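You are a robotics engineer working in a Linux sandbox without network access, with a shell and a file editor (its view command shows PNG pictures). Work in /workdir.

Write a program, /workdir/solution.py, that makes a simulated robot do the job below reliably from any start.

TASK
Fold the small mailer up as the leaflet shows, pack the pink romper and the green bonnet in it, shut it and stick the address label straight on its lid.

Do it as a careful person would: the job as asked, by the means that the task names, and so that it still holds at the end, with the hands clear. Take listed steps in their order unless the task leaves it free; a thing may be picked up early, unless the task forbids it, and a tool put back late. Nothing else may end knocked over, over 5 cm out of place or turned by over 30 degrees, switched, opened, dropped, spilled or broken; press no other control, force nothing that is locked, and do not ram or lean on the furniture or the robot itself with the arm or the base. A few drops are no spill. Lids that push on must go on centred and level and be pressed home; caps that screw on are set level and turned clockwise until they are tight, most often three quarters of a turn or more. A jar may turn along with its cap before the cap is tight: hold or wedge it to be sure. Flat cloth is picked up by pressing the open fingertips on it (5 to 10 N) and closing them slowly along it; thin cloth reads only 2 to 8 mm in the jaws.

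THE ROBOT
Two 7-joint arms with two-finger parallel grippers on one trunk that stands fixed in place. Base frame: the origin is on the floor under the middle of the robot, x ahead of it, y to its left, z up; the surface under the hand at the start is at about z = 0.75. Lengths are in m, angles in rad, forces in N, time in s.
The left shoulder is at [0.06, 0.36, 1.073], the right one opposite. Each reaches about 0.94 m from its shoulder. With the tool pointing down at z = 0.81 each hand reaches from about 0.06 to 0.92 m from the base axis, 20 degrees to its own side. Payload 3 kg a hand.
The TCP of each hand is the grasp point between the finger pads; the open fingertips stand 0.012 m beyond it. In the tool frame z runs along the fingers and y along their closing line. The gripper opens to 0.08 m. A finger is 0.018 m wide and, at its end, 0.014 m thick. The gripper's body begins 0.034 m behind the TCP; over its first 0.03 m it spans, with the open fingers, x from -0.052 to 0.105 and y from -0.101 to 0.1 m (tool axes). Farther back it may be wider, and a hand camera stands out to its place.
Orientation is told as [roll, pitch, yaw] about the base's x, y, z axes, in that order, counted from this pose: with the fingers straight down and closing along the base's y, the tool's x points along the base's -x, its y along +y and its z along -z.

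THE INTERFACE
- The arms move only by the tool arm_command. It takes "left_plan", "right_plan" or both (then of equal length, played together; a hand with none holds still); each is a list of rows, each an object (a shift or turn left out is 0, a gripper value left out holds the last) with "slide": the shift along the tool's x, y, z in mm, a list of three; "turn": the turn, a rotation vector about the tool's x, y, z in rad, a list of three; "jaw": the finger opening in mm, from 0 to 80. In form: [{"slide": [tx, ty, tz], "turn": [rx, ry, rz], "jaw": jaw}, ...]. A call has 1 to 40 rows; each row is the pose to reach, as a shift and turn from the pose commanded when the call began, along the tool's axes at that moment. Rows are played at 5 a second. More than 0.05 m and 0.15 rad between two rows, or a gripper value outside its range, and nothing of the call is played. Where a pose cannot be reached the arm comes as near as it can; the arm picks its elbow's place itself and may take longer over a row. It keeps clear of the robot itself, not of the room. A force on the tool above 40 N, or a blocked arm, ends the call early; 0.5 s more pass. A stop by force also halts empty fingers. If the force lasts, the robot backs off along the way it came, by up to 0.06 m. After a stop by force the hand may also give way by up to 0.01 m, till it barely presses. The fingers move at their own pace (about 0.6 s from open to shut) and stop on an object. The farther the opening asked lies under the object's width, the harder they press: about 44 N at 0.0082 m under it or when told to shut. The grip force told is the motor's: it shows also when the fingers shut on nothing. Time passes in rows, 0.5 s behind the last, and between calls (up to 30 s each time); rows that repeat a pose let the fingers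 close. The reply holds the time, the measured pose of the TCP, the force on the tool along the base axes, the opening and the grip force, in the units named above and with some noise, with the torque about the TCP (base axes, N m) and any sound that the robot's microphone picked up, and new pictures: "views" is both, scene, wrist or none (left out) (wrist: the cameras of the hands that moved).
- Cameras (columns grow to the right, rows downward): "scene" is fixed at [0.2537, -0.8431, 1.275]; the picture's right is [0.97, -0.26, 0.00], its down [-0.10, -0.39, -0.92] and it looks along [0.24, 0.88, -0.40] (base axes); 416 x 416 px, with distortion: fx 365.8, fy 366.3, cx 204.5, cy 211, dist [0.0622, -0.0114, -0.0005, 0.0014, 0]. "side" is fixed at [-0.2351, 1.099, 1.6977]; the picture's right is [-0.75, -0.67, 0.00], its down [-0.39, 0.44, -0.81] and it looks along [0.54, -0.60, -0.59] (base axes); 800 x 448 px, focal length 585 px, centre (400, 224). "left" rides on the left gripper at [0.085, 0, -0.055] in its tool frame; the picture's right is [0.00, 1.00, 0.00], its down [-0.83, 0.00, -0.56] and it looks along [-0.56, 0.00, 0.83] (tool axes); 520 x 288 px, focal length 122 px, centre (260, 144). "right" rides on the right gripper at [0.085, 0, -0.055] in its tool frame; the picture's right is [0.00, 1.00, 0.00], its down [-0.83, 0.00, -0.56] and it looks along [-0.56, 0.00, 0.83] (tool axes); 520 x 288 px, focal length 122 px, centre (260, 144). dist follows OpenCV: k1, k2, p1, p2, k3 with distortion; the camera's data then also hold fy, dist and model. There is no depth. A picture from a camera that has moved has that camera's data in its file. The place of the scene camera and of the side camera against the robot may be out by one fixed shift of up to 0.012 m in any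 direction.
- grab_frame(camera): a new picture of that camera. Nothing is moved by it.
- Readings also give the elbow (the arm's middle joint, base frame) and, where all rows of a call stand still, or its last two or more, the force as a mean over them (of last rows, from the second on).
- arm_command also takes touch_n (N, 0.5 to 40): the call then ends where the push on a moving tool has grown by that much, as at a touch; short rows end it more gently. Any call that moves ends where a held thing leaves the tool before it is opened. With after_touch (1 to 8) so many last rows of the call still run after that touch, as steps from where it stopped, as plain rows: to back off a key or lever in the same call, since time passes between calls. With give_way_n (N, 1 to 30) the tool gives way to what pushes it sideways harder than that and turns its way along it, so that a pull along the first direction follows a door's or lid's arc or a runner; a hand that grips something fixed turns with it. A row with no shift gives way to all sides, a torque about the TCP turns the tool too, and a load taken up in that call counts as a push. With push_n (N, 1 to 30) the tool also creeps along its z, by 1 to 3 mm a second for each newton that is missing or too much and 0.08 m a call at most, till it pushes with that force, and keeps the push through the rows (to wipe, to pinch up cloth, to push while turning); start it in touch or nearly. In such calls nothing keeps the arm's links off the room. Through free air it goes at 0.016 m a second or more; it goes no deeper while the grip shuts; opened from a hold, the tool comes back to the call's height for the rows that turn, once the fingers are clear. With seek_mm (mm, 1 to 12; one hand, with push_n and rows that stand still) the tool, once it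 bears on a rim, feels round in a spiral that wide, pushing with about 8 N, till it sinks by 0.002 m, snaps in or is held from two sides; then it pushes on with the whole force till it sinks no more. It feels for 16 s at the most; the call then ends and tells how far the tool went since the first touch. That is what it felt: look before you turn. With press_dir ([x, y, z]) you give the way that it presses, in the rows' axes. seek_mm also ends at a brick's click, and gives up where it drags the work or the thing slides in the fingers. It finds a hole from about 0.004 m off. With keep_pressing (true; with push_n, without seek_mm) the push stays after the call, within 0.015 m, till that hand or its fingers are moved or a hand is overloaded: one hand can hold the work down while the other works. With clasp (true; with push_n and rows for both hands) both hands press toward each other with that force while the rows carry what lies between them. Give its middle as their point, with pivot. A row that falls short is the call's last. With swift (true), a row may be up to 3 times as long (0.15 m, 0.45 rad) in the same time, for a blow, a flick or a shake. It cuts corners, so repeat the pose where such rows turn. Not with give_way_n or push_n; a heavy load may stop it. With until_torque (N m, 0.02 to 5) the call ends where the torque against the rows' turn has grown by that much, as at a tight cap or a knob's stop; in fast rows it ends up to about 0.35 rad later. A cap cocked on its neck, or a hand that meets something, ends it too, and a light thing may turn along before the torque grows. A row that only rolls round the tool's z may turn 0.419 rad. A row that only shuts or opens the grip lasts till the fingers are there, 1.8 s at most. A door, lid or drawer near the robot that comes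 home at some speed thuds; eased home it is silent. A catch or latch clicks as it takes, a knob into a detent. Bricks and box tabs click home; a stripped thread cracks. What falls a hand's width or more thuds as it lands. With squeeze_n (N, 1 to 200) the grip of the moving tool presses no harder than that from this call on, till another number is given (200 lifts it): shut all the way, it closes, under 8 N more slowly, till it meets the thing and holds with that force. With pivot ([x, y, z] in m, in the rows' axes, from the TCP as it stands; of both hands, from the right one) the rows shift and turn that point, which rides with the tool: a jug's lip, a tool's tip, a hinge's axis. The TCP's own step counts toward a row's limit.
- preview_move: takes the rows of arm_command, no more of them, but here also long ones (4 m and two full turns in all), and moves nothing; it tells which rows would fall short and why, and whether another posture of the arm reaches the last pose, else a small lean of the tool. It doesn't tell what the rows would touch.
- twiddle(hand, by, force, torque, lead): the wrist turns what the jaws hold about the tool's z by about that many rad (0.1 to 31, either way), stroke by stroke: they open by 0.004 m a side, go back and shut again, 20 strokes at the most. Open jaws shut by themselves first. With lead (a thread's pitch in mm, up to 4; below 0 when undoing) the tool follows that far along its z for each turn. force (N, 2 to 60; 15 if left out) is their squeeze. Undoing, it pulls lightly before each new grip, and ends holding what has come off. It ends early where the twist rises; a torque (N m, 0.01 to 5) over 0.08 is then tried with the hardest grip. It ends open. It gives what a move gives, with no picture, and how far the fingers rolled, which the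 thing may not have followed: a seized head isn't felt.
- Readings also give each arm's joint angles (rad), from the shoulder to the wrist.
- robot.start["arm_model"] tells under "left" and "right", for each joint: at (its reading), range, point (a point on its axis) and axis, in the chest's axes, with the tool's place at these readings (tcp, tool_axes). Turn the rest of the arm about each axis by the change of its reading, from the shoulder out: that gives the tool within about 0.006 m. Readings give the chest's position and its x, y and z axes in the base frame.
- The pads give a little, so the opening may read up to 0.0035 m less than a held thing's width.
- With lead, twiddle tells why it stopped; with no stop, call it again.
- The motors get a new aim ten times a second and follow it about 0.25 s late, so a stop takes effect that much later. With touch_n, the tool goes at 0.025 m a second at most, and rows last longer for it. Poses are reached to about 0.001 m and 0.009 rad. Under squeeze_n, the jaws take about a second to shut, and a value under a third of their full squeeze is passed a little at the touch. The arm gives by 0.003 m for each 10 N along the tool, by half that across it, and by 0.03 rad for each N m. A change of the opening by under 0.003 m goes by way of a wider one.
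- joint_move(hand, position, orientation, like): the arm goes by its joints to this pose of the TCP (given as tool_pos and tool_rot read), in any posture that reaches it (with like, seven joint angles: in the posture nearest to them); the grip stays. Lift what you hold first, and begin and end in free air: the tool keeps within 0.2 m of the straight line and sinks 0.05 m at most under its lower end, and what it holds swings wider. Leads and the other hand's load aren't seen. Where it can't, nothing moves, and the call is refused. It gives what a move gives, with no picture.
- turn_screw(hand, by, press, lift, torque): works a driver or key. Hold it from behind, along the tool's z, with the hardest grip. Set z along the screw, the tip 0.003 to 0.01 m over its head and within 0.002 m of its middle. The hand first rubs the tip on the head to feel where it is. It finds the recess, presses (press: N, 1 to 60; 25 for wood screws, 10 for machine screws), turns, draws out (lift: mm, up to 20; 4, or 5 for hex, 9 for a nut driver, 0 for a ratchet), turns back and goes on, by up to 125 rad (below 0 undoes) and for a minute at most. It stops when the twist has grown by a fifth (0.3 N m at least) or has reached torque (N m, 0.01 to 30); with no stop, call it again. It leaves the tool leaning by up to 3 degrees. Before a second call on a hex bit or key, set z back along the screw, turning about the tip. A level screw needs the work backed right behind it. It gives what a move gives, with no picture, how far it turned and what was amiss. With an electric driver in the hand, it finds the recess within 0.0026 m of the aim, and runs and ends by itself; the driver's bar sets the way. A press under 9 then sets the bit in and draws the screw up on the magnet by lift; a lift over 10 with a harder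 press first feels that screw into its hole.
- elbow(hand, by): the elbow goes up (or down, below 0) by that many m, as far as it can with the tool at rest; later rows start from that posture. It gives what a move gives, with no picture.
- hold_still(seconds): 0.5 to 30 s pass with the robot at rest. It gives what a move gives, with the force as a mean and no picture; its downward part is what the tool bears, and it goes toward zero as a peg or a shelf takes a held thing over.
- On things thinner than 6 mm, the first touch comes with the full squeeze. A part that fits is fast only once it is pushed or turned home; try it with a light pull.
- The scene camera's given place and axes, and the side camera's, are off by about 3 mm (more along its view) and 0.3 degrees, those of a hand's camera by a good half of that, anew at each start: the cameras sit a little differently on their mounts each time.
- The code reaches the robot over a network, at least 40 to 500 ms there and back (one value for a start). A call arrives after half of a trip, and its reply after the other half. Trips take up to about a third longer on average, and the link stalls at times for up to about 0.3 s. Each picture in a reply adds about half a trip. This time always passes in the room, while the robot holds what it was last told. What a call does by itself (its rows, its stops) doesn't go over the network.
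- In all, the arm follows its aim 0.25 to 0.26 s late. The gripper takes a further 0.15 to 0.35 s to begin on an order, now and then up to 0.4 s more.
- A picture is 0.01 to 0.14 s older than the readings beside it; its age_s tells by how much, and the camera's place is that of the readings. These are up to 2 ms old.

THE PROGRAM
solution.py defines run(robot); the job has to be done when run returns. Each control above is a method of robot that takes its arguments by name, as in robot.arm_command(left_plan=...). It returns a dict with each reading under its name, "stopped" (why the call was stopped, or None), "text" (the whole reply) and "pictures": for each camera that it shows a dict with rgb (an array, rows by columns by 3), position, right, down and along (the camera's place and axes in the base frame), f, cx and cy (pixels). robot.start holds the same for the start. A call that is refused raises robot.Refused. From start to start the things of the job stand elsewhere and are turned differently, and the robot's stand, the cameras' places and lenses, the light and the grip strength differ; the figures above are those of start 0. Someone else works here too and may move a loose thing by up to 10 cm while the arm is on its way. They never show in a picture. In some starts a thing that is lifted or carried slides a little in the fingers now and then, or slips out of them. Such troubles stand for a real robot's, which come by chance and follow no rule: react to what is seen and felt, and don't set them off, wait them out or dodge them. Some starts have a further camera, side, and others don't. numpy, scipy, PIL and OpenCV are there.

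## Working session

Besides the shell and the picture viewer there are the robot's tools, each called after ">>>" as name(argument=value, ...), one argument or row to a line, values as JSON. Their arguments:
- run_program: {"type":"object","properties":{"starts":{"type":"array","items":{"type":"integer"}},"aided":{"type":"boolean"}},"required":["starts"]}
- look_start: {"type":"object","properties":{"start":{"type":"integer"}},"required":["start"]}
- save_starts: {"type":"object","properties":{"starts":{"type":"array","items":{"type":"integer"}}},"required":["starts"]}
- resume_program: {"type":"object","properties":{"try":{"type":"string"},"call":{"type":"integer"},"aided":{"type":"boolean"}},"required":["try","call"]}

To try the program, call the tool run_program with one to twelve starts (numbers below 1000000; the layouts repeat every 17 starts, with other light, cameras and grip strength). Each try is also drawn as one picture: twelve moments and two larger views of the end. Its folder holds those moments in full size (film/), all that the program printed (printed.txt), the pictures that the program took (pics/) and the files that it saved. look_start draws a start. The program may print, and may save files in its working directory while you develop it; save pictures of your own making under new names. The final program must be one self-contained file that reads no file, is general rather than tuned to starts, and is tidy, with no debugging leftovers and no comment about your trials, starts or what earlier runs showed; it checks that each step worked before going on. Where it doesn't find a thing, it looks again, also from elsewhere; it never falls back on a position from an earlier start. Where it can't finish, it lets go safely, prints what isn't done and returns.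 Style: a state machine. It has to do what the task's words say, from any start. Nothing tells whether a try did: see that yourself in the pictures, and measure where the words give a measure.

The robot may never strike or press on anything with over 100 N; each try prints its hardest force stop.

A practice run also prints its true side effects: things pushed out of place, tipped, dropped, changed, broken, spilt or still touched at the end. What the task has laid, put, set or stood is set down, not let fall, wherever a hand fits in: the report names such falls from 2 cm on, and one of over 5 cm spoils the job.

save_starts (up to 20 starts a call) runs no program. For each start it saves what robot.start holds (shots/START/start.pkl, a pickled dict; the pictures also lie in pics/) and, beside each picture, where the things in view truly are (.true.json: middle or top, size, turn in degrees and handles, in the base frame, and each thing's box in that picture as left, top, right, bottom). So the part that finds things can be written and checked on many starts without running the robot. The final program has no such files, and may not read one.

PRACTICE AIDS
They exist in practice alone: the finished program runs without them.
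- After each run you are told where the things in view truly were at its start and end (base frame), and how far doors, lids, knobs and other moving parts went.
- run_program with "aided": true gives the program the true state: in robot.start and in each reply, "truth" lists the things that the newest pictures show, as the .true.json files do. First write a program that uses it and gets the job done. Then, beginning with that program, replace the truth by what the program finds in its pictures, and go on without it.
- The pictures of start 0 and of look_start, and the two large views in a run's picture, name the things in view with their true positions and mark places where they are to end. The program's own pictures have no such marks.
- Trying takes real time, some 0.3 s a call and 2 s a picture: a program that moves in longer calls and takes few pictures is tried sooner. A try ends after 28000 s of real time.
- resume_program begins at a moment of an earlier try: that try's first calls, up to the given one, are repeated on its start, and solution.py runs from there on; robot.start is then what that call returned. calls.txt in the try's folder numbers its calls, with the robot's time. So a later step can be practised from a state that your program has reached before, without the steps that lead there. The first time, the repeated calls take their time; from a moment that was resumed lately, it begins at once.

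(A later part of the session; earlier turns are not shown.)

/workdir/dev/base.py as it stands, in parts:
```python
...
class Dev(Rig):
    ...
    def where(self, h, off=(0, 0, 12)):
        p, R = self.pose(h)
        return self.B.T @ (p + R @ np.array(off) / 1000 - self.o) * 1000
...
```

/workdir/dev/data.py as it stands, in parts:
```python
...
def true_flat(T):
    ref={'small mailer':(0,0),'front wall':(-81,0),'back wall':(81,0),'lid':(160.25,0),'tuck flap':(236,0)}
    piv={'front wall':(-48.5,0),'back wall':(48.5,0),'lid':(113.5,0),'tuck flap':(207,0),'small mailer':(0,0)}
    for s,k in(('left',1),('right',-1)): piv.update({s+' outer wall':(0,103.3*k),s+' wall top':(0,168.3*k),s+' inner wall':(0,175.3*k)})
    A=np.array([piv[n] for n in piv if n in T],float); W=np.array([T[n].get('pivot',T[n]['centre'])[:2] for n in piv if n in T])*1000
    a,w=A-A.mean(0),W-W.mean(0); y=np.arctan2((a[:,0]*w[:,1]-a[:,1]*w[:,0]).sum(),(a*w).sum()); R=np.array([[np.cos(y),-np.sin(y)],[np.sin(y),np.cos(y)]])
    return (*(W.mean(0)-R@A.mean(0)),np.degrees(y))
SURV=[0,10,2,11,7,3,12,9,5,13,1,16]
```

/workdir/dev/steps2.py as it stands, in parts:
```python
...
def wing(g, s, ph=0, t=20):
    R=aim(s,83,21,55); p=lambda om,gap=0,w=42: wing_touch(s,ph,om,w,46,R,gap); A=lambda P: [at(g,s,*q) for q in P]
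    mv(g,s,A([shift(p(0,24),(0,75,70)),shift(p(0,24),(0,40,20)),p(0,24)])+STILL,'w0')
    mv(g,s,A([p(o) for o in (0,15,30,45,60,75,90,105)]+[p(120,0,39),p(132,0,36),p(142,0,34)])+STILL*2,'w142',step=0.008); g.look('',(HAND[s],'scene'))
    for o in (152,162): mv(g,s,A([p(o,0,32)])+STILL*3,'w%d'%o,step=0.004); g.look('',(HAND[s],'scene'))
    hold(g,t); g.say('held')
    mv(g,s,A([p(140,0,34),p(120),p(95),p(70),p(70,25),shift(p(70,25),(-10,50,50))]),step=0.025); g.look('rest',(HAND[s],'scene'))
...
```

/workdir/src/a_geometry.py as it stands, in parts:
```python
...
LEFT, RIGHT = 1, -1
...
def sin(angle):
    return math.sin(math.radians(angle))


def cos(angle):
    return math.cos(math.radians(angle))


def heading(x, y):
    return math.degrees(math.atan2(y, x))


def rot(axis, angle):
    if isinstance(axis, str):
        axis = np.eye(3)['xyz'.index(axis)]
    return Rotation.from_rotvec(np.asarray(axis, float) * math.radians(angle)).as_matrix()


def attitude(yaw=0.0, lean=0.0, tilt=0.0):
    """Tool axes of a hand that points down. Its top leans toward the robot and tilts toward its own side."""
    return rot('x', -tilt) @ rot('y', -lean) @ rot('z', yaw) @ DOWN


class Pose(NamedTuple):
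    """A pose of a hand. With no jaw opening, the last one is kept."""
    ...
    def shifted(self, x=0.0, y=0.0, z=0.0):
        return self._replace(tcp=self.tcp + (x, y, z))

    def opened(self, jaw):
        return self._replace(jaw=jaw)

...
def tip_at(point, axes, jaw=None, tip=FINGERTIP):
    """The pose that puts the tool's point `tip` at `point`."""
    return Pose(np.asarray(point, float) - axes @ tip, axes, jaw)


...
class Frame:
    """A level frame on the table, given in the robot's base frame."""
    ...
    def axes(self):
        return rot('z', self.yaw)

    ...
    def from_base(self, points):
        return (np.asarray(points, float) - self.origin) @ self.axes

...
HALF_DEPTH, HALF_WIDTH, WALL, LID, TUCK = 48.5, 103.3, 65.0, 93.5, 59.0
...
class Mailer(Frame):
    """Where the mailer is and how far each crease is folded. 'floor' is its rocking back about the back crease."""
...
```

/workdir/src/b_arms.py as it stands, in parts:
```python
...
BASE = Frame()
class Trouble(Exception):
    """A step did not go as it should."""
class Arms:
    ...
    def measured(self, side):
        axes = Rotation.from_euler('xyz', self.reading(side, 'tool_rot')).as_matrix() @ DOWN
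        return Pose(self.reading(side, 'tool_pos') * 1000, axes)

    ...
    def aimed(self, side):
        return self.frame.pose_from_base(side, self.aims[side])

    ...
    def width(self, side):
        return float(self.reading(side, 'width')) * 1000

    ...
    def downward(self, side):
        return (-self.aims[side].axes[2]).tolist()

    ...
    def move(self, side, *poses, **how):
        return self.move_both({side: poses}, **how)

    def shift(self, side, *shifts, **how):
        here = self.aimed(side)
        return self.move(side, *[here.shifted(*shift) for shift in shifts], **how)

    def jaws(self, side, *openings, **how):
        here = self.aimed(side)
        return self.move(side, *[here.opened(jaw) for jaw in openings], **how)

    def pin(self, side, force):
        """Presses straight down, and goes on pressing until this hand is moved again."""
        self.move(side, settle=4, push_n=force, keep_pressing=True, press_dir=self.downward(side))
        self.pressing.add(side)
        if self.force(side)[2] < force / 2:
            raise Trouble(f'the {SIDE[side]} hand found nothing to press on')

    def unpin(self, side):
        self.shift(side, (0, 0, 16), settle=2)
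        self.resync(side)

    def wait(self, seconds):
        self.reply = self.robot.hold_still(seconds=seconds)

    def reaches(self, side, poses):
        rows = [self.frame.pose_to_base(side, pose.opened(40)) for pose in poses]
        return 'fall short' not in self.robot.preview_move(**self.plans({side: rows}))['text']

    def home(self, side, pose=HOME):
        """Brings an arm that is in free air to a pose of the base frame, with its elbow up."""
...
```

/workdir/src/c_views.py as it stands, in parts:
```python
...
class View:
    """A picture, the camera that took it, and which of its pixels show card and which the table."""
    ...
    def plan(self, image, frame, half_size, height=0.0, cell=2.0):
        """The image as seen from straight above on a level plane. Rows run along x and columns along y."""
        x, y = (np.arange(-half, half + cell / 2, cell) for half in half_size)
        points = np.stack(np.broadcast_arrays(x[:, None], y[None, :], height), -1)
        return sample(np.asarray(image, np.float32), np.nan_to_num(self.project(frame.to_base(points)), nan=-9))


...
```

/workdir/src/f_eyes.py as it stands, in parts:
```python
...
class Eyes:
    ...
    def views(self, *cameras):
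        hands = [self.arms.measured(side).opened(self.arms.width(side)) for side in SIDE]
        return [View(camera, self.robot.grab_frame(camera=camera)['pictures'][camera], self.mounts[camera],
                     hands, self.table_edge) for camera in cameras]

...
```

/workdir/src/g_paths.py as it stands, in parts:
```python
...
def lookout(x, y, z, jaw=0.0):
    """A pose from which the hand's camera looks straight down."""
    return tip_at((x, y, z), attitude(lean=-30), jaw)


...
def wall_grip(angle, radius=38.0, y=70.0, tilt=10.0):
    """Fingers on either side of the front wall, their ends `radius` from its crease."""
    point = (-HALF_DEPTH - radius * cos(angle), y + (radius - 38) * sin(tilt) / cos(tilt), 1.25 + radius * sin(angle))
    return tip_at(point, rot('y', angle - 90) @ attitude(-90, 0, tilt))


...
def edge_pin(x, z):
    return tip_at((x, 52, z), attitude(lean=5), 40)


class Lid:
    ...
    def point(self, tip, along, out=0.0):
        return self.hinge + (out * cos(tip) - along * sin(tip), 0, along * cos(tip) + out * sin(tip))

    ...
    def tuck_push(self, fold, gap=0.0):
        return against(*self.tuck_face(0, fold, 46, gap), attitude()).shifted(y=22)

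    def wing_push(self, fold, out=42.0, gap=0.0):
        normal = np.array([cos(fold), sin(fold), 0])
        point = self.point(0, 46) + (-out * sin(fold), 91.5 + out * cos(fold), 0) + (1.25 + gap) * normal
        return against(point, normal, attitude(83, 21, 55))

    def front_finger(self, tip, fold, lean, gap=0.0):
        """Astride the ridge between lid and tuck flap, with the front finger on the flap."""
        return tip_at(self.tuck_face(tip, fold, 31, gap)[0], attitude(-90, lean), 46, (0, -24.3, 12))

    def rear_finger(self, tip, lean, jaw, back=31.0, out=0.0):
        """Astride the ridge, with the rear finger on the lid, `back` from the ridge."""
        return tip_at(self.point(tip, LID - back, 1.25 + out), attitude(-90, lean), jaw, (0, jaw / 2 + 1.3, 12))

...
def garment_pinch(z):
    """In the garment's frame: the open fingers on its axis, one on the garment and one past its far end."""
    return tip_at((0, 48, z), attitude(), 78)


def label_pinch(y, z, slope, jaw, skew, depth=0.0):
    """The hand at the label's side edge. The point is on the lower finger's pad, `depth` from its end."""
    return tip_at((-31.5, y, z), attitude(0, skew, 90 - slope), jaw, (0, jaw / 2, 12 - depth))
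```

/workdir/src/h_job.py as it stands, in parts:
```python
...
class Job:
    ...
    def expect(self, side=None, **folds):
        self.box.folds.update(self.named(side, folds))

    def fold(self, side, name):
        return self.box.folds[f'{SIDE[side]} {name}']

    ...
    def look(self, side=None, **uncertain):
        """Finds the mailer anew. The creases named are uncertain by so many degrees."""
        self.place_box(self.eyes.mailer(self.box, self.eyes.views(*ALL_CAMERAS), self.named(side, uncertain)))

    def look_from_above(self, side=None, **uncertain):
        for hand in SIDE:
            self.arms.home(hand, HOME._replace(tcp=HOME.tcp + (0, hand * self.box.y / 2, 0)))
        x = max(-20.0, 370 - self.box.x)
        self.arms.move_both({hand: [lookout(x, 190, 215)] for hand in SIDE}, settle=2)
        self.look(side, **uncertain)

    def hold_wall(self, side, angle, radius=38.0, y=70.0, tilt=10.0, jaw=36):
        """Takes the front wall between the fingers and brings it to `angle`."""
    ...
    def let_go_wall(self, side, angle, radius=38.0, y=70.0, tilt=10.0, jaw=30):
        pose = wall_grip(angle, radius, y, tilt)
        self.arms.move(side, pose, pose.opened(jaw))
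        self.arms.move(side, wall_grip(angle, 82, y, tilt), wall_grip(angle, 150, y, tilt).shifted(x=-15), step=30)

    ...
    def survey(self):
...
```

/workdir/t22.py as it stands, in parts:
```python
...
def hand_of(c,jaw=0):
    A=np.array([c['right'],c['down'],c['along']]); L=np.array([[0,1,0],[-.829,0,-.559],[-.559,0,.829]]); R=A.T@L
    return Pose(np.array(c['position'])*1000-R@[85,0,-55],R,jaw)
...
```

View /workdir/v/a.png

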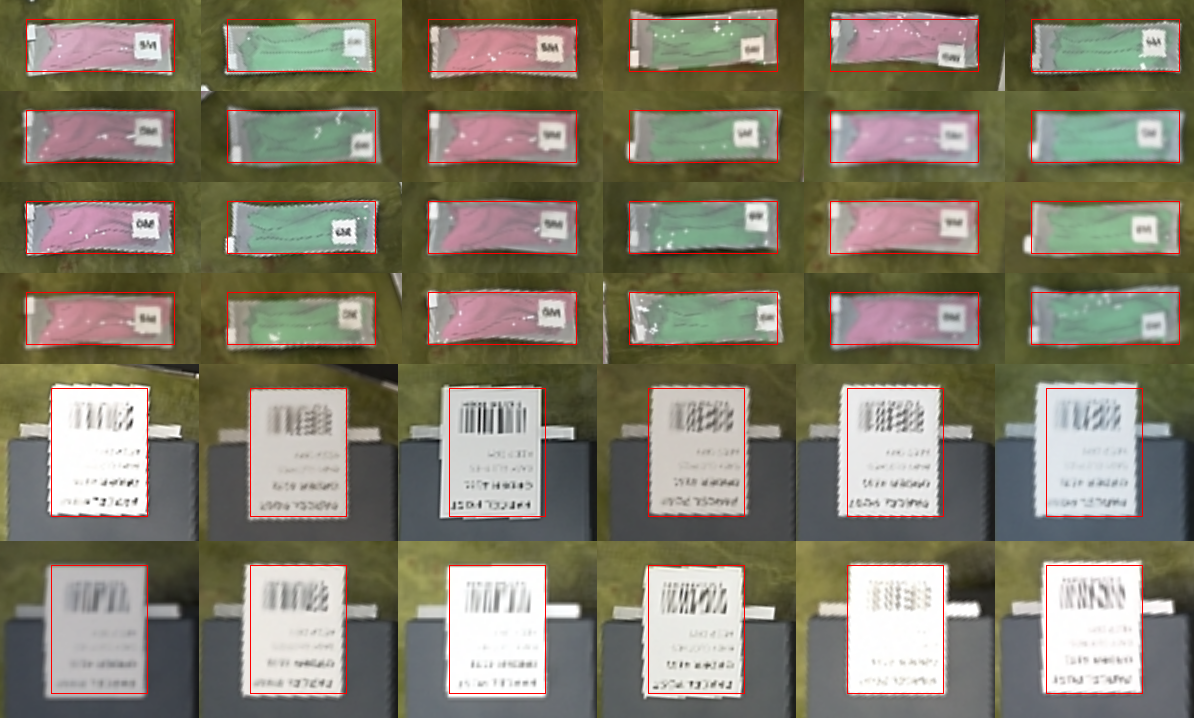

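```bash
cd /workdir/src && cat > e_things.py <<'EOF'
# ------------------------------------------------------------------------ finding the garments and the label

GARMENT_SIZE, GARMENT_HEIGHT = (53.0, 148.0), 10.0
LABEL_SIZE = (80.0, 60.0)


class Plane(NamedTuple):
    """A frame of any slope."""
    origin: np.ndarray
    axes: np.ndarray

    def to_base(self, points):
        return self.origin + np.asarray(points, float) @ self.axes.T


def best_rectangle(image, cell, size, candidates, band):
    """Of the candidates (x, y, yaw from the plan's middle), the one that is brightest against what lies round it.

    Returns it and its contrast. The plan is nan where it is hidden."""
    along, depth = np.meshgrid(np.linspace(-0.42, 0.42, 9), band * np.array([0.3, 0.65, 1.0]))
    probes = []
    for axis, way in ((0, 1), (0, -1), (1, 1), (1, -1)):
        for inward in (1, -1):
            probe = np.stack([way * (size[axis] / 2 - inward * depth), along * size[1 - axis]], -1).reshape(-1, 2)
            probes.append(probe[:, ::-1] if axis else probe)
    probes, best = np.array(probes) / cell, (None, -np.inf)
    middle, limit = (np.array(image.shape) - 1) / 2, np.array(image.shape) - 1
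    xs, ys, yaws = candidates
    places = np.stack(np.meshgrid(xs, ys, indexing='ij'), -1).reshape(-1, 2)
    for yaw in yaws:
        cells = np.rint(middle + places[:, None, None] / cell + probes @ rot('z', yaw)[:2, :2].T).astype(int)
        cells = np.clip(cells, 0, limit)
        values = image[cells[..., 0], cells[..., 1]]
        steps = values[:, ::2] - values[:, 1::2]
        sides = np.nansum(steps, -1) / np.maximum(np.isfinite(steps).sum(-1), 14)
        contrast = (sides.mean(1) + np.sort(sides, 1)[:, :2].mean(1)) / 2
        if contrast.max() > best[1]:
            best = ((*places[contrast.argmax()], yaw), float(contrast.max()))
    return best


def around(centre, spans, steps):
    return [middle + np.arange(-span, span + step / 2, step) for middle, span, step in zip(centre, spans, steps)]


def visible_plan(view, image, frame, half_size, height, cell):
    seen = view.plan(view.clear, frame, half_size, height, cell) > 0.9
    return np.where(seen, view.plan(image, frame, half_size, height, cell), np.nan)


def garment_colour(view, colour):
    if colour == 'pink':
        return view.clear & (view.red > 0.14) & (view.blue > -0.1) & (view.rgb.max(2) > 45)
    return view.clear & (view.red < -0.14) & (view.blue + 0.25 * view.red < -0.07) & (view.rgb.max(2) > 45)


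def find_garment(view, colour, near, span):
    """The frame of the bagged garment within `span` of the frame `near`, its y along the bag, or None."""
    cell, half = 2.0, (span + 90, span + 90)
    colours = garment_colour(view, colour)
    patch = (view.plan(colours, near, half, GARMENT_HEIGHT, cell) > 0.5).astype(np.uint8)
    count, labels = cv2.connectedComponents(cv2.morphologyEx(patch, cv2.MORPH_CLOSE, np.ones((5, 5), np.uint8)))
    found = []
    for k in range(1, count):
        points = np.argwhere(labels == k) * cell - half
        if not 1200 < len(points) * cell ** 2 < 8000:
            continue
        lengthwise = np.linalg.eigh(np.cov(points.T))[1][:, 1]
        x, y, _ = near.to_base((*points.mean(0), 0))
        guess, size = Frame(x, y, near.yaw + heading(*lengthwise) - 90), (80, 130)
        blue = visible_plan(view, view.blue, guess, size, GARMENT_HEIGHT, 1.0)
        table = view.plan(view.table, guess, size, GARMENT_HEIGHT, 1.0) > 0.5
        if table.sum() < 3000:
            continue
        bag = np.clip((blue - np.nanmedian(blue[table])) / 0.3, 0, 1)
        bag += 0.5 * view.plan(colours, guess, size, GARMENT_HEIGHT, 1.0)
        (x, y, yaw), contrast = best_rectangle(bag, 1.0, GARMENT_SIZE, around((0, 0, 0), (14, 36, 20), (2, 2, 2)), 14)
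        found.append((contrast, Frame(*guess.to_base((x, y, 0))[:2], guess.yaw + yaw)))
    contrast, garment = max(found, key=lambda pair: pair[0], default=(0, None))
    return garment if contrast > 0.35 else None


def find_label(view, plane, span, turn, height=0.0):
    """The label's x, y and yaw in a plane, within `span` and `turn` of its middle, or None."""
    whiteness = np.log(view.rgb.min(2) + 10)
    half = (span + 65, span + 65)
    rough, contrast = best_rectangle(visible_plan(view, whiteness, plane, half, height, 1.0), 1.0, LABEL_SIZE,
                                     around((0, 0, 0), (span, span, turn), (3, 3, 4)), 7)
    if contrast < 0.2:
        return None
    image = visible_plan(view, view.rgb.min(2), plane, half, height, 0.4)
    return best_rectangle(image, 0.4, LABEL_SIZE, around(rough, (3.2, 3.2, 4), (0.4, 0.4, 0.5)), 3.5)[0]


def find_free_middle(views, x, y):
    """The middle of the free stretch of table at `x`, between the things that lie left and right of `y`."""
    frame, half, cell = Frame(x, y), (50, 420), 4.0
    free = np.max([view.plan(view.table | view.card, frame, half, cell=cell) for view in views], 0) > 0.5
    taken = np.flatnonzero(np.convolve(free.mean(0) < 0.7, np.ones(5), 'same') == 5) * cell - half[1]
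    left, right = taken[taken > 0].min(initial=half[1]), taken[taken < 0].max(initial=-half[1])
    if left - right < 490:
        return y
    return y + float(np.clip(0, right + 268, left - 268) if left - right > 536 else (left + right) / 2)
EOF
cat >> f_eyes.py <<'EOF'

    def garment(self, colour, near, span):
        """The garment's frame, turned so that its free end lies along +y, or None."""
        view, = self.views('left')
        garment = find_garment(view, colour, near, span)
        if garment is None:
            return None
        ends = [Frame(garment.x, garment.y, (garment.yaw + turn + 215) % 360 - 215) for turn in (0, 180)]
        return sorted(ends, key=lambda end: abs(end.yaw + 35))

    def packed(self, colour, box):
        """How much of the garment's colour shows within the mailer's walls, in square mm."""
        view, = self.views('left')
        return float(view.plan(garment_colour(view, colour), box, (46, 94), 25).sum()) * 4

    def label(self, camera, plane, span, turn, height=0.0):
        view, = self.views(camera)
        return find_label(view, plane, span, turn, height)
EOF
cat > i_job2.py <<'EOF'

    # ---- the garments

    def pack_romper(self):
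        self.pack('pink', 30)
        return 'pack_bonnet'

    def pack_bonnet(self):
        self.pack('green', 33)
        return 'crease_flaps'

    def pack(self, colour, height):
        arms = self.arms
        self.pick_garment(colour)
        arms.frame = self.box

        def held(x, y, z):
            return tip_at((x, y, z), attitude(-6, 13))
        arms.move(LEFT, held(-25, 170, 175), held(-10, 15, 175), settle=1)
        if arms.width(LEFT) < 1:
            raise Trouble(f'the {colour} garment slipped from the fingers')
        arms.move(LEFT, held(-8, 15, height + 55), held(-6, 28, height + 22), held(-5, 36, height), step=20, settle=2)
        arms.jaws(LEFT, 44)
        arms.move(LEFT, held(-10, 34, 110), held(-30, 40, 180), step=25)
        arms.move(LEFT, lookout(-10, 40, 215), settle=2)
        if self.eyes.packed(colour, self.box) < 1000:
            raise Trouble(f'the {colour} garment is not in the mailer')
        self.look(front=3, back=3)

    def seek_garment(self, colour):
        arms, edge = self.arms, self.eyes.table_edge
        arms.frame = BASE
        for x, y in ((190, 370), (170, 500), (260, 180)):
            place = Frame(edge.x + x, self.middle + y)
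            arms.move(LEFT, lookout(place.x + 40, place.y - 40, 260), settle=2)
            ends = self.eyes.garment(colour, place, 250)
            if ends:
                return ends
        raise Trouble(f'the {colour} garment is not to be seen')

    def pick_garment(self, colour):
        """Presses the open fingers on one end of the garment and shuts them along it."""
        arms, ends = self.arms, self.seek_garment(colour)
        for _ in range(4):
            for arms.frame in ends:
                if arms.reaches(LEFT, [garment_pinch(z) for z in (150, 40, 4)]):
                    break
            else:
                raise Trouble(f'the {colour} garment is out of reach')
            aimed_at = arms.frame
            arms.move(LEFT, garment_pinch(150), garment_pinch(40), settle=2)
            ends = self.eyes.garment(colour, aimed_at, 120)
            if ends and np.linalg.norm(ends[0].origin - aimed_at.origin) < 12:
                arms.frame = min(ends, key=lambda end: abs(end.yaw - aimed_at.yaw))
                arms.move(LEFT, garment_pinch(22), step=12, settle=1)
                if arms.move(LEFT, garment_pinch(4), step=3, touch_n=3):
                    here = arms.aimed(LEFT)
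                    arms.move(LEFT, *[here.opened(jaw) for jaw in (78, 78, 78, 62, 46, 30, 15, 0, 0)], push_n=10)
                    arms.shift(LEFT, (0, 0, 40), step=15, settle=1)
                    if arms.width(LEFT) > 1:
                        arms.shift(LEFT, (0, 0, 130))
                        return
                ends = None
            arms.move(LEFT, arms.aimed(LEFT).shifted(z=110).opened(78))
            ends = ends or self.seek_garment(colour)
        raise Trouble(f'the {colour} garment could not be picked up')

    # ---- the lid

    def crease_flaps(self):
        """The right hand holds the front wall while the left folds the lid's tuck flap and its left wing."""
        arms = self.arms
        self.look_from_above(front=3, back=3, lid=3)
        lid, grip = Lid(self.box.folds['back']), (88, 48.0, 64.0, 25.0)
        arms.home(LEFT)
        self.hold_wall(RIGHT, *grip, jaw=26)
        arms.move(RIGHT, wall_grip(*grip).shifted(z=-3), step=4, settle=1)
        arms.move(LEFT, tip_at((-20, 90, 270), attitude(), 0), tip_at((85, 30, 270), attitude()), lid.tuck_push(0, 22), settle=1)
        arms.move(LEFT, *[lid.tuck_push(fold) for fold in (0, 15, 30, 45, 60, 75, 90, 100, 112, 121)], step=8, settle=2)
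        arms.move(LEFT, lid.tuck_push(100), lid.tuck_push(80), lid.tuck_push(52), lid.tuck_push(52, 25), step=25)
        arms.shift(LEFT, (20, 80, 70))
        self.crease_wing(LEFT, lid)
        self.let_go_wall(RIGHT, *grip, jaw=22)
        arms.shift(RIGHT, (-30, 60, 40))
        self.expect(LEFT, tuck=58, wing=88)
        self.look_from_above(LEFT, back=3, lid=4, tuck=10, wing=12)
        if self.box.folds['tuck'] < 40 or self.fold(LEFT, 'wing') < 65:
            raise Trouble("the lid's tuck flap or left wing did not stay folded")
        return 'crease_right_wing'

    def crease_right_wing(self):
        arms = self.arms
        arms.home(RIGHT)
        arms.move(LEFT, edge_pin(-110, 170), edge_pin(-90, 85), edge_pin(-49, 76), settle=1)
        arms.move(LEFT, edge_pin(-49, 66), step=3)
        arms.pin(LEFT, 14)
        self.crease_wing(RIGHT, Lid(self.box.folds['back']))
        arms.unpin(LEFT)
        arms.shift(LEFT, (-50, 0, 10), (-60, 40, 110))
        self.expect(RIGHT, wing=88)
        self.look_from_above(RIGHT, back=3, lid=4, tuck=6, wing=12)
        if self.fold(RIGHT, 'wing') < 65:
            raise Trouble("the lid's right wing did not stay folded")
        return 'shut'

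    def crease_wing(self, side, lid):
        arms, start = self.arms, lid.wing_push(0, gap=24)
        arms.move(side, start.shifted(0, 75, 70), start.shifted(0, 40, 20), start, settle=1)
        arms.move(side, *[lid.wing_push(fold) for fold in range(0, 106, 15)],
                  lid.wing_push(120, 39), lid.wing_push(132, 36), lid.wing_push(142, 34), step=8, settle=1)
        arms.move(side, lid.wing_push(152, 32), lid.wing_push(162, 32), step=4, settle=2)
        arms.wait(20)
        clear = lid.wing_push(70, gap=25)
        arms.move(side, lid.wing_push(140, 34), *[lid.wing_push(fold) for fold in (120, 95, 70)],
                  clear, clear.shifted(-10, 50, 50), step=25)

    def shut(self):
        """One hand pinches the tuck flap against the lid, carries it down inside the front wall and presses."""
        arms, folds = self.arms, self.box.folds
        lid, tip, rest = Lid(folds['back']), folds['back'] + folds['lid'] - 90, folds['tuck']
        arms.home(LEFT)
        start = lid.front_finger(tip, rest, -25, 14)
        arms.move(LEFT, start.shifted(-20, 30, 70), start.shifted(0, 0, 25), start, settle=2)
        arms.move(LEFT, *[lid.front_finger(*step, -25) for step in (
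            (tip, rest), (7, rest + 4), (11, max(70, rest + 9)), (13, max(82, rest + 16)))], step=4)
        arms.move(LEFT, lid.front_finger(14, 93, -27), step=4, settle=1)
        for tip, jaw in ((14, 41.5), (16, 38.0), (20, 34.6), (24, 31.2)):
            arms.move(LEFT, lid.pinch(tip, jaw), step=4, settle=1)
        arms.move(LEFT, *[lid.pinch(tip, 31.2) for tip in (30, 38, 46, 54)], lid.rear_finger(60, 24, 31.2), step=5, settle=1)
        arms.move(LEFT, *[lid.rear_finger(tip, lean, 31.2, 30, out) for tip, lean, out in (
            (66, 24, 0), (70, 20, 0), (75, 14, 0), (80, 6, 0), (85, -4, 1), (89, -8, 2))], step=4, turn=4, settle=2)
        arms.pin(LEFT, 12)
        arms.wait(30)
        arms.unpin(LEFT)
        arms.shift(LEFT, (0, 0, 25), (0, 20, 110), step=20)
        self.expect(lid=175 - folds['back'], tuck=92)
        self.look_from_above(front=3, back=3, lid=8)
        if self.lid_gap() > 14:
            raise Trouble('the lid did not stay shut')
        return 'label'

    def lid_gap(self):
        return LID * cos(self.box.folds['back'] + self.box.folds['lid'] - 90)

    # ---- the label

    def label(self):
        skew = self.pick_label()
        self.lay_label(skew)
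        return 'rub_label'

    def seek_label(self):
        arms, edge = self.arms, self.eyes.table_edge
        arms.frame = BASE
        for x, y in ((125, 375), (200, 450), (200, 250)):
            place = Frame(edge.x + x, self.middle - y)
            arms.move(RIGHT, lookout(place.x + 60, -place.y - 30, 230), settle=2)
            found = self.eyes.label('right', place, 130, 44, LABEL_HEIGHT)
            if found:
                return Frame(*place.to_base((*found[:2], 0))[:2], found[2])
        raise Trouble('the label is not to be seen')

    def pick_label(self):
        """Pinches the label's free end from the side and lifts it as the jaws shut. Returns the hand's skew."""
        arms = self.arms
        arms.home(RIGHT)
        arms.frame = label = self.seek_label()
        arms.move(RIGHT, lookout(50, 0, 150), settle=2)
        found = self.eyes.label('right', label, 110, 24, LABEL_HEIGHT)
        if not found:
            raise Trouble('the label is not to be seen')
        arms.frame = label = Frame(*label.to_base((*found[:2], 0))[:2], label.yaw + found[2])
        arms.home(RIGHT, Pose(np.array([520.0, 300.0, 300.0]), attitude()))
        for skew in (0, 10, -12, -24):
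            def pinch(y, z, jaw, slope=38):
                return label_pinch(y, z, slope, jaw, skew)
            if arms.reaches(RIGHT, [pinch(70, 170, 34), pinch(55, 89, 34), pinch(17.5, 62, 34), pinch(14, 170, 0, 50)]):
                break
        else:
            raise Trouble('the label is out of reach')
        arms.move(RIGHT, pinch(70, 170, 34), pinch(55, 89, 34), settle=2)
        found = self.eyes.label('right', label, 15, 8, LABEL_HEIGHT)
        arms.move(RIGHT, pinch(17.5, 62, 34), step=12, settle=2)
        arms.move(RIGHT, pinch(17.5, 66, 24), pinch(17.5, 69, 24), settle=3)
        arms.move(RIGHT, pinch(17.5, 74, 14), pinch(16.5, 86, 7), pinch(13.5, 100, 0), pinch(10.5, 110, 0), settle=4)
        arms.move(RIGHT, pinch(10.5, 175, 0, 50), step=15, settle=1)
        return skew

    def lay_label(self, skew):
        """Sets the label's far edge on the lid, lowers it about that edge, presses, and peels the finger off."""
        arms, depth = self.arms, 10.5
        top = LID_TOP + self.lid_gap() * 0.85

        def edge(angle, slope, jaw, up=0.0):
            return label_pinch(-30 + 60 * cos(angle), top + 60 * sin(angle) + up, slope, jaw, skew, depth)
        arms.frame = self.box
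        arms.move(LEFT, lookout(40, 150, 200), lookout(40, 140, 135))
        arms.move(RIGHT, edge(50, 50, 0, 75), edge(50, 50, 0, 12), settle=2)
        hand = arms.measured(RIGHT)
        held = hand.axes @ attitude(0, skew, -90).T
        found = self.eyes.label('left', Plane(hand.point((0, 0, 12 - depth)) + held @ (31.5, 30, 0), held), 18, 20)
        arms.move(RIGHT, edge(50, 50, 0), step=3, settle=1)
        arms.move(RIGHT, *[edge(50, 50, jaw) for jaw in (8, 16, 24, 30)], settle=2)
        arms.move(RIGHT, *[edge(angle, slope, 30) for angle, slope in ((46, 62), (40, 74), (33, 84), (30, 92), (29, 95))],
                  step=8, settle=2)
        arms.move(RIGHT, edge(14, 95, 30), step=3, touch_n=4)
        press = {'push_n': 8, 'press_dir': arms.downward(RIGHT)}
        arms.move(RIGHT, settle=3, **press)
        here = arms.aimed(RIGHT)
        arms.move(RIGHT, *[Pose(here.point((0, (jaw - 30) / 2, 0)), here.axes, jaw) for jaw in range(35, 75, 5)],
                  settle=3, **press)
        arms.shift(RIGHT, (0, 0, 30), (0, 30, 100), step=15)

    def rub_label(self):
        arms = self.arms
        self.look_from_above(lid=4)
        top = LID_TOP + self.lid_gap() / 2
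        found = self.eyes.label('left', self.box, 40, 24, top)
        if not found:
            raise Trouble('the label is not on the lid')
        arms.home(RIGHT)
        arms.frame = Frame(*self.box.to_base((*found[:2], 0))[:2], self.box.yaw + found[2])
        arms.move(LEFT, tip_at((-30, 0, 130), attitude(), 20))
        for x in (-30, -10, 10, 30):
            arms.move(LEFT, tip_at((x, 0, top + 14), attitude()))
            arms.move(LEFT, tip_at((x, 0, LID_TOP - 8), attitude()), step=3, touch_n=5)
            arms.move(LEFT, settle=4, push_n=9)
            arms.shift(LEFT, (0, 0, 18))
        arms.shift(LEFT, (0, 30, 100))
        arms.frame = self.box
        self.look_from_above(lid=4)
        self.eyes.label('left', self.box, 40, 24, top)
        return None

    # ---- the machine

    def run(self, state='survey'):
        while state:
            state = getattr(self, state)()


def run(robot):
    Job(robot).run()
EOF
cd /workdir && cat > t25.py <<'EOF'
exec(open('t22.py').read().split("if __name__")[0]); exec(open('src/e_things.py').read())
for n in SURV:
    P,T=survey(n); box=Mailer(*true_flat(T)); e=Frame(round((box.x-147)/50)*50,box.y)
    V=[View(cam,c,np.zeros(6),[hand_of(c)] if cam!='scene' else [],e) for tag,cam,c in P[:7]]; s='%2d'%n; t0=time.time()
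    for k in('pink romper','green bonnet'):
        t=T[k]
        for v in (V[3],V[0]):
            g=find_garment(v,k.split()[0],Frame(e.x+190,box.y+370),250); F=Frame(t['centre'][0]*1000,t['centre'][1]*1000,t['yaw']-90)
            s+=' (%.0f %.0f %.0f)'%(*F.from_base(g.origin)[:2],(g.yaw-F.yaw+90)%180-90) if g else ' NONE'
    t=T['address label']; pl=Frame(e.x+125,box.y-375); t1=time.time()
    for v in (V[4],V[1]):
        f=find_label(v,pl,130,44,75); s+=' lab(%.1f %.1f %.1f)'%(pl.x+f[0]-t['centre'][0]*1000,pl.y+f[1]-t['centre'][1]*1000,f[2]-t['yaw']-90) if f else ' NONE'
    print(s,'mid %.0f'%(find_free_middle(V,min(555,e.x+335),box.y)-box.y),'%.1f %.1f'%(t1-t0,time.time()-t1))
EOF
python3 t25.py
```

```text
 0 (3 -2 1) (3 1 0) (2 -3 0) (3 -2 2) lab(-1.2 -0.9 -0.5) lab(-1.8 -0.5 -0.5) mid 0 0.6 4.0
10 (4 2 1) (6 3 1) (-6 -1 3) (-5 -3 1) lab(1.0 -0.2 0.5) lab(0.6 0.8 0.0) mid 0 0.5 3.8
 2 (-7 -2 -0) (-10 -1 -2) (4 1 0) (4 2 -1) lab(-0.4 -4.2 -0.5) lab(-0.8 -2.4 0.5) mid 0 0.4 3.8
11 (-1 -1 1) (-2 -4 0) (2 2 3) (2 4 4) lab(-1.4 1.1 -0.5) lab(-1.4 0.3 0.0) mid 0 0.5 3.8
 7 (2 1 -0) (0 0 1) (-1 2 -1) (-1 2 0) lab(0.0 -4.2 -1.0) lab(-0.2 -2.4 0.5) mid 0 0.5 4.5
 3 (2 -0 2) (-0 -2 2) (-0 3 -2) (-1 -1 -3) lab(-1.2 -5.8 1.0) lab(-1.6 -5.8 -0.5) mid 0 0.5 3.8
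12 (1 -1 -0) (-1 0 4) (0 1 -2) (-0 0 0) lab(1.4 -2.9 0.0) lab(0.4 -1.9 0.0) mid 0 0.5 3.6
 9 (-1 1 2) (-2 2 -2) (-1 0 2) (-2 1 2) lab(1.4 -3.4 -1.0) lab(2.4 -3.0 -1.5) mid 0 0.5 4.4
 5 (-2 -0 -1) NONE (3 -1 -3) (2 -3 -4) lab(1.4 -1.0 0.0) lab(2.2 -0.2 0.0) mid 0 0.6 4.8
13 (3 -3 1) (1 -5 1) (3 -1 1) (4 -3 2) lab(2.2 -2.4 0.0) lab(2.4 -2.0 0.0) mid 0 0.6 4.2
 1 (-2 0 0) NONE (-1 3 2) (2 3 3) lab(0.6 0.8 -0.5) lab(0.4 0.8 -0.5) mid 0 0.4 3.8
16 (2 1 1) (-0 -7 5) (-0 -2 -1) (-3 -0 -1) lab(-1.6 -1.9 0.5) lab(-0.8 -1.5 0.5) mid 0 0.5 3.8
```

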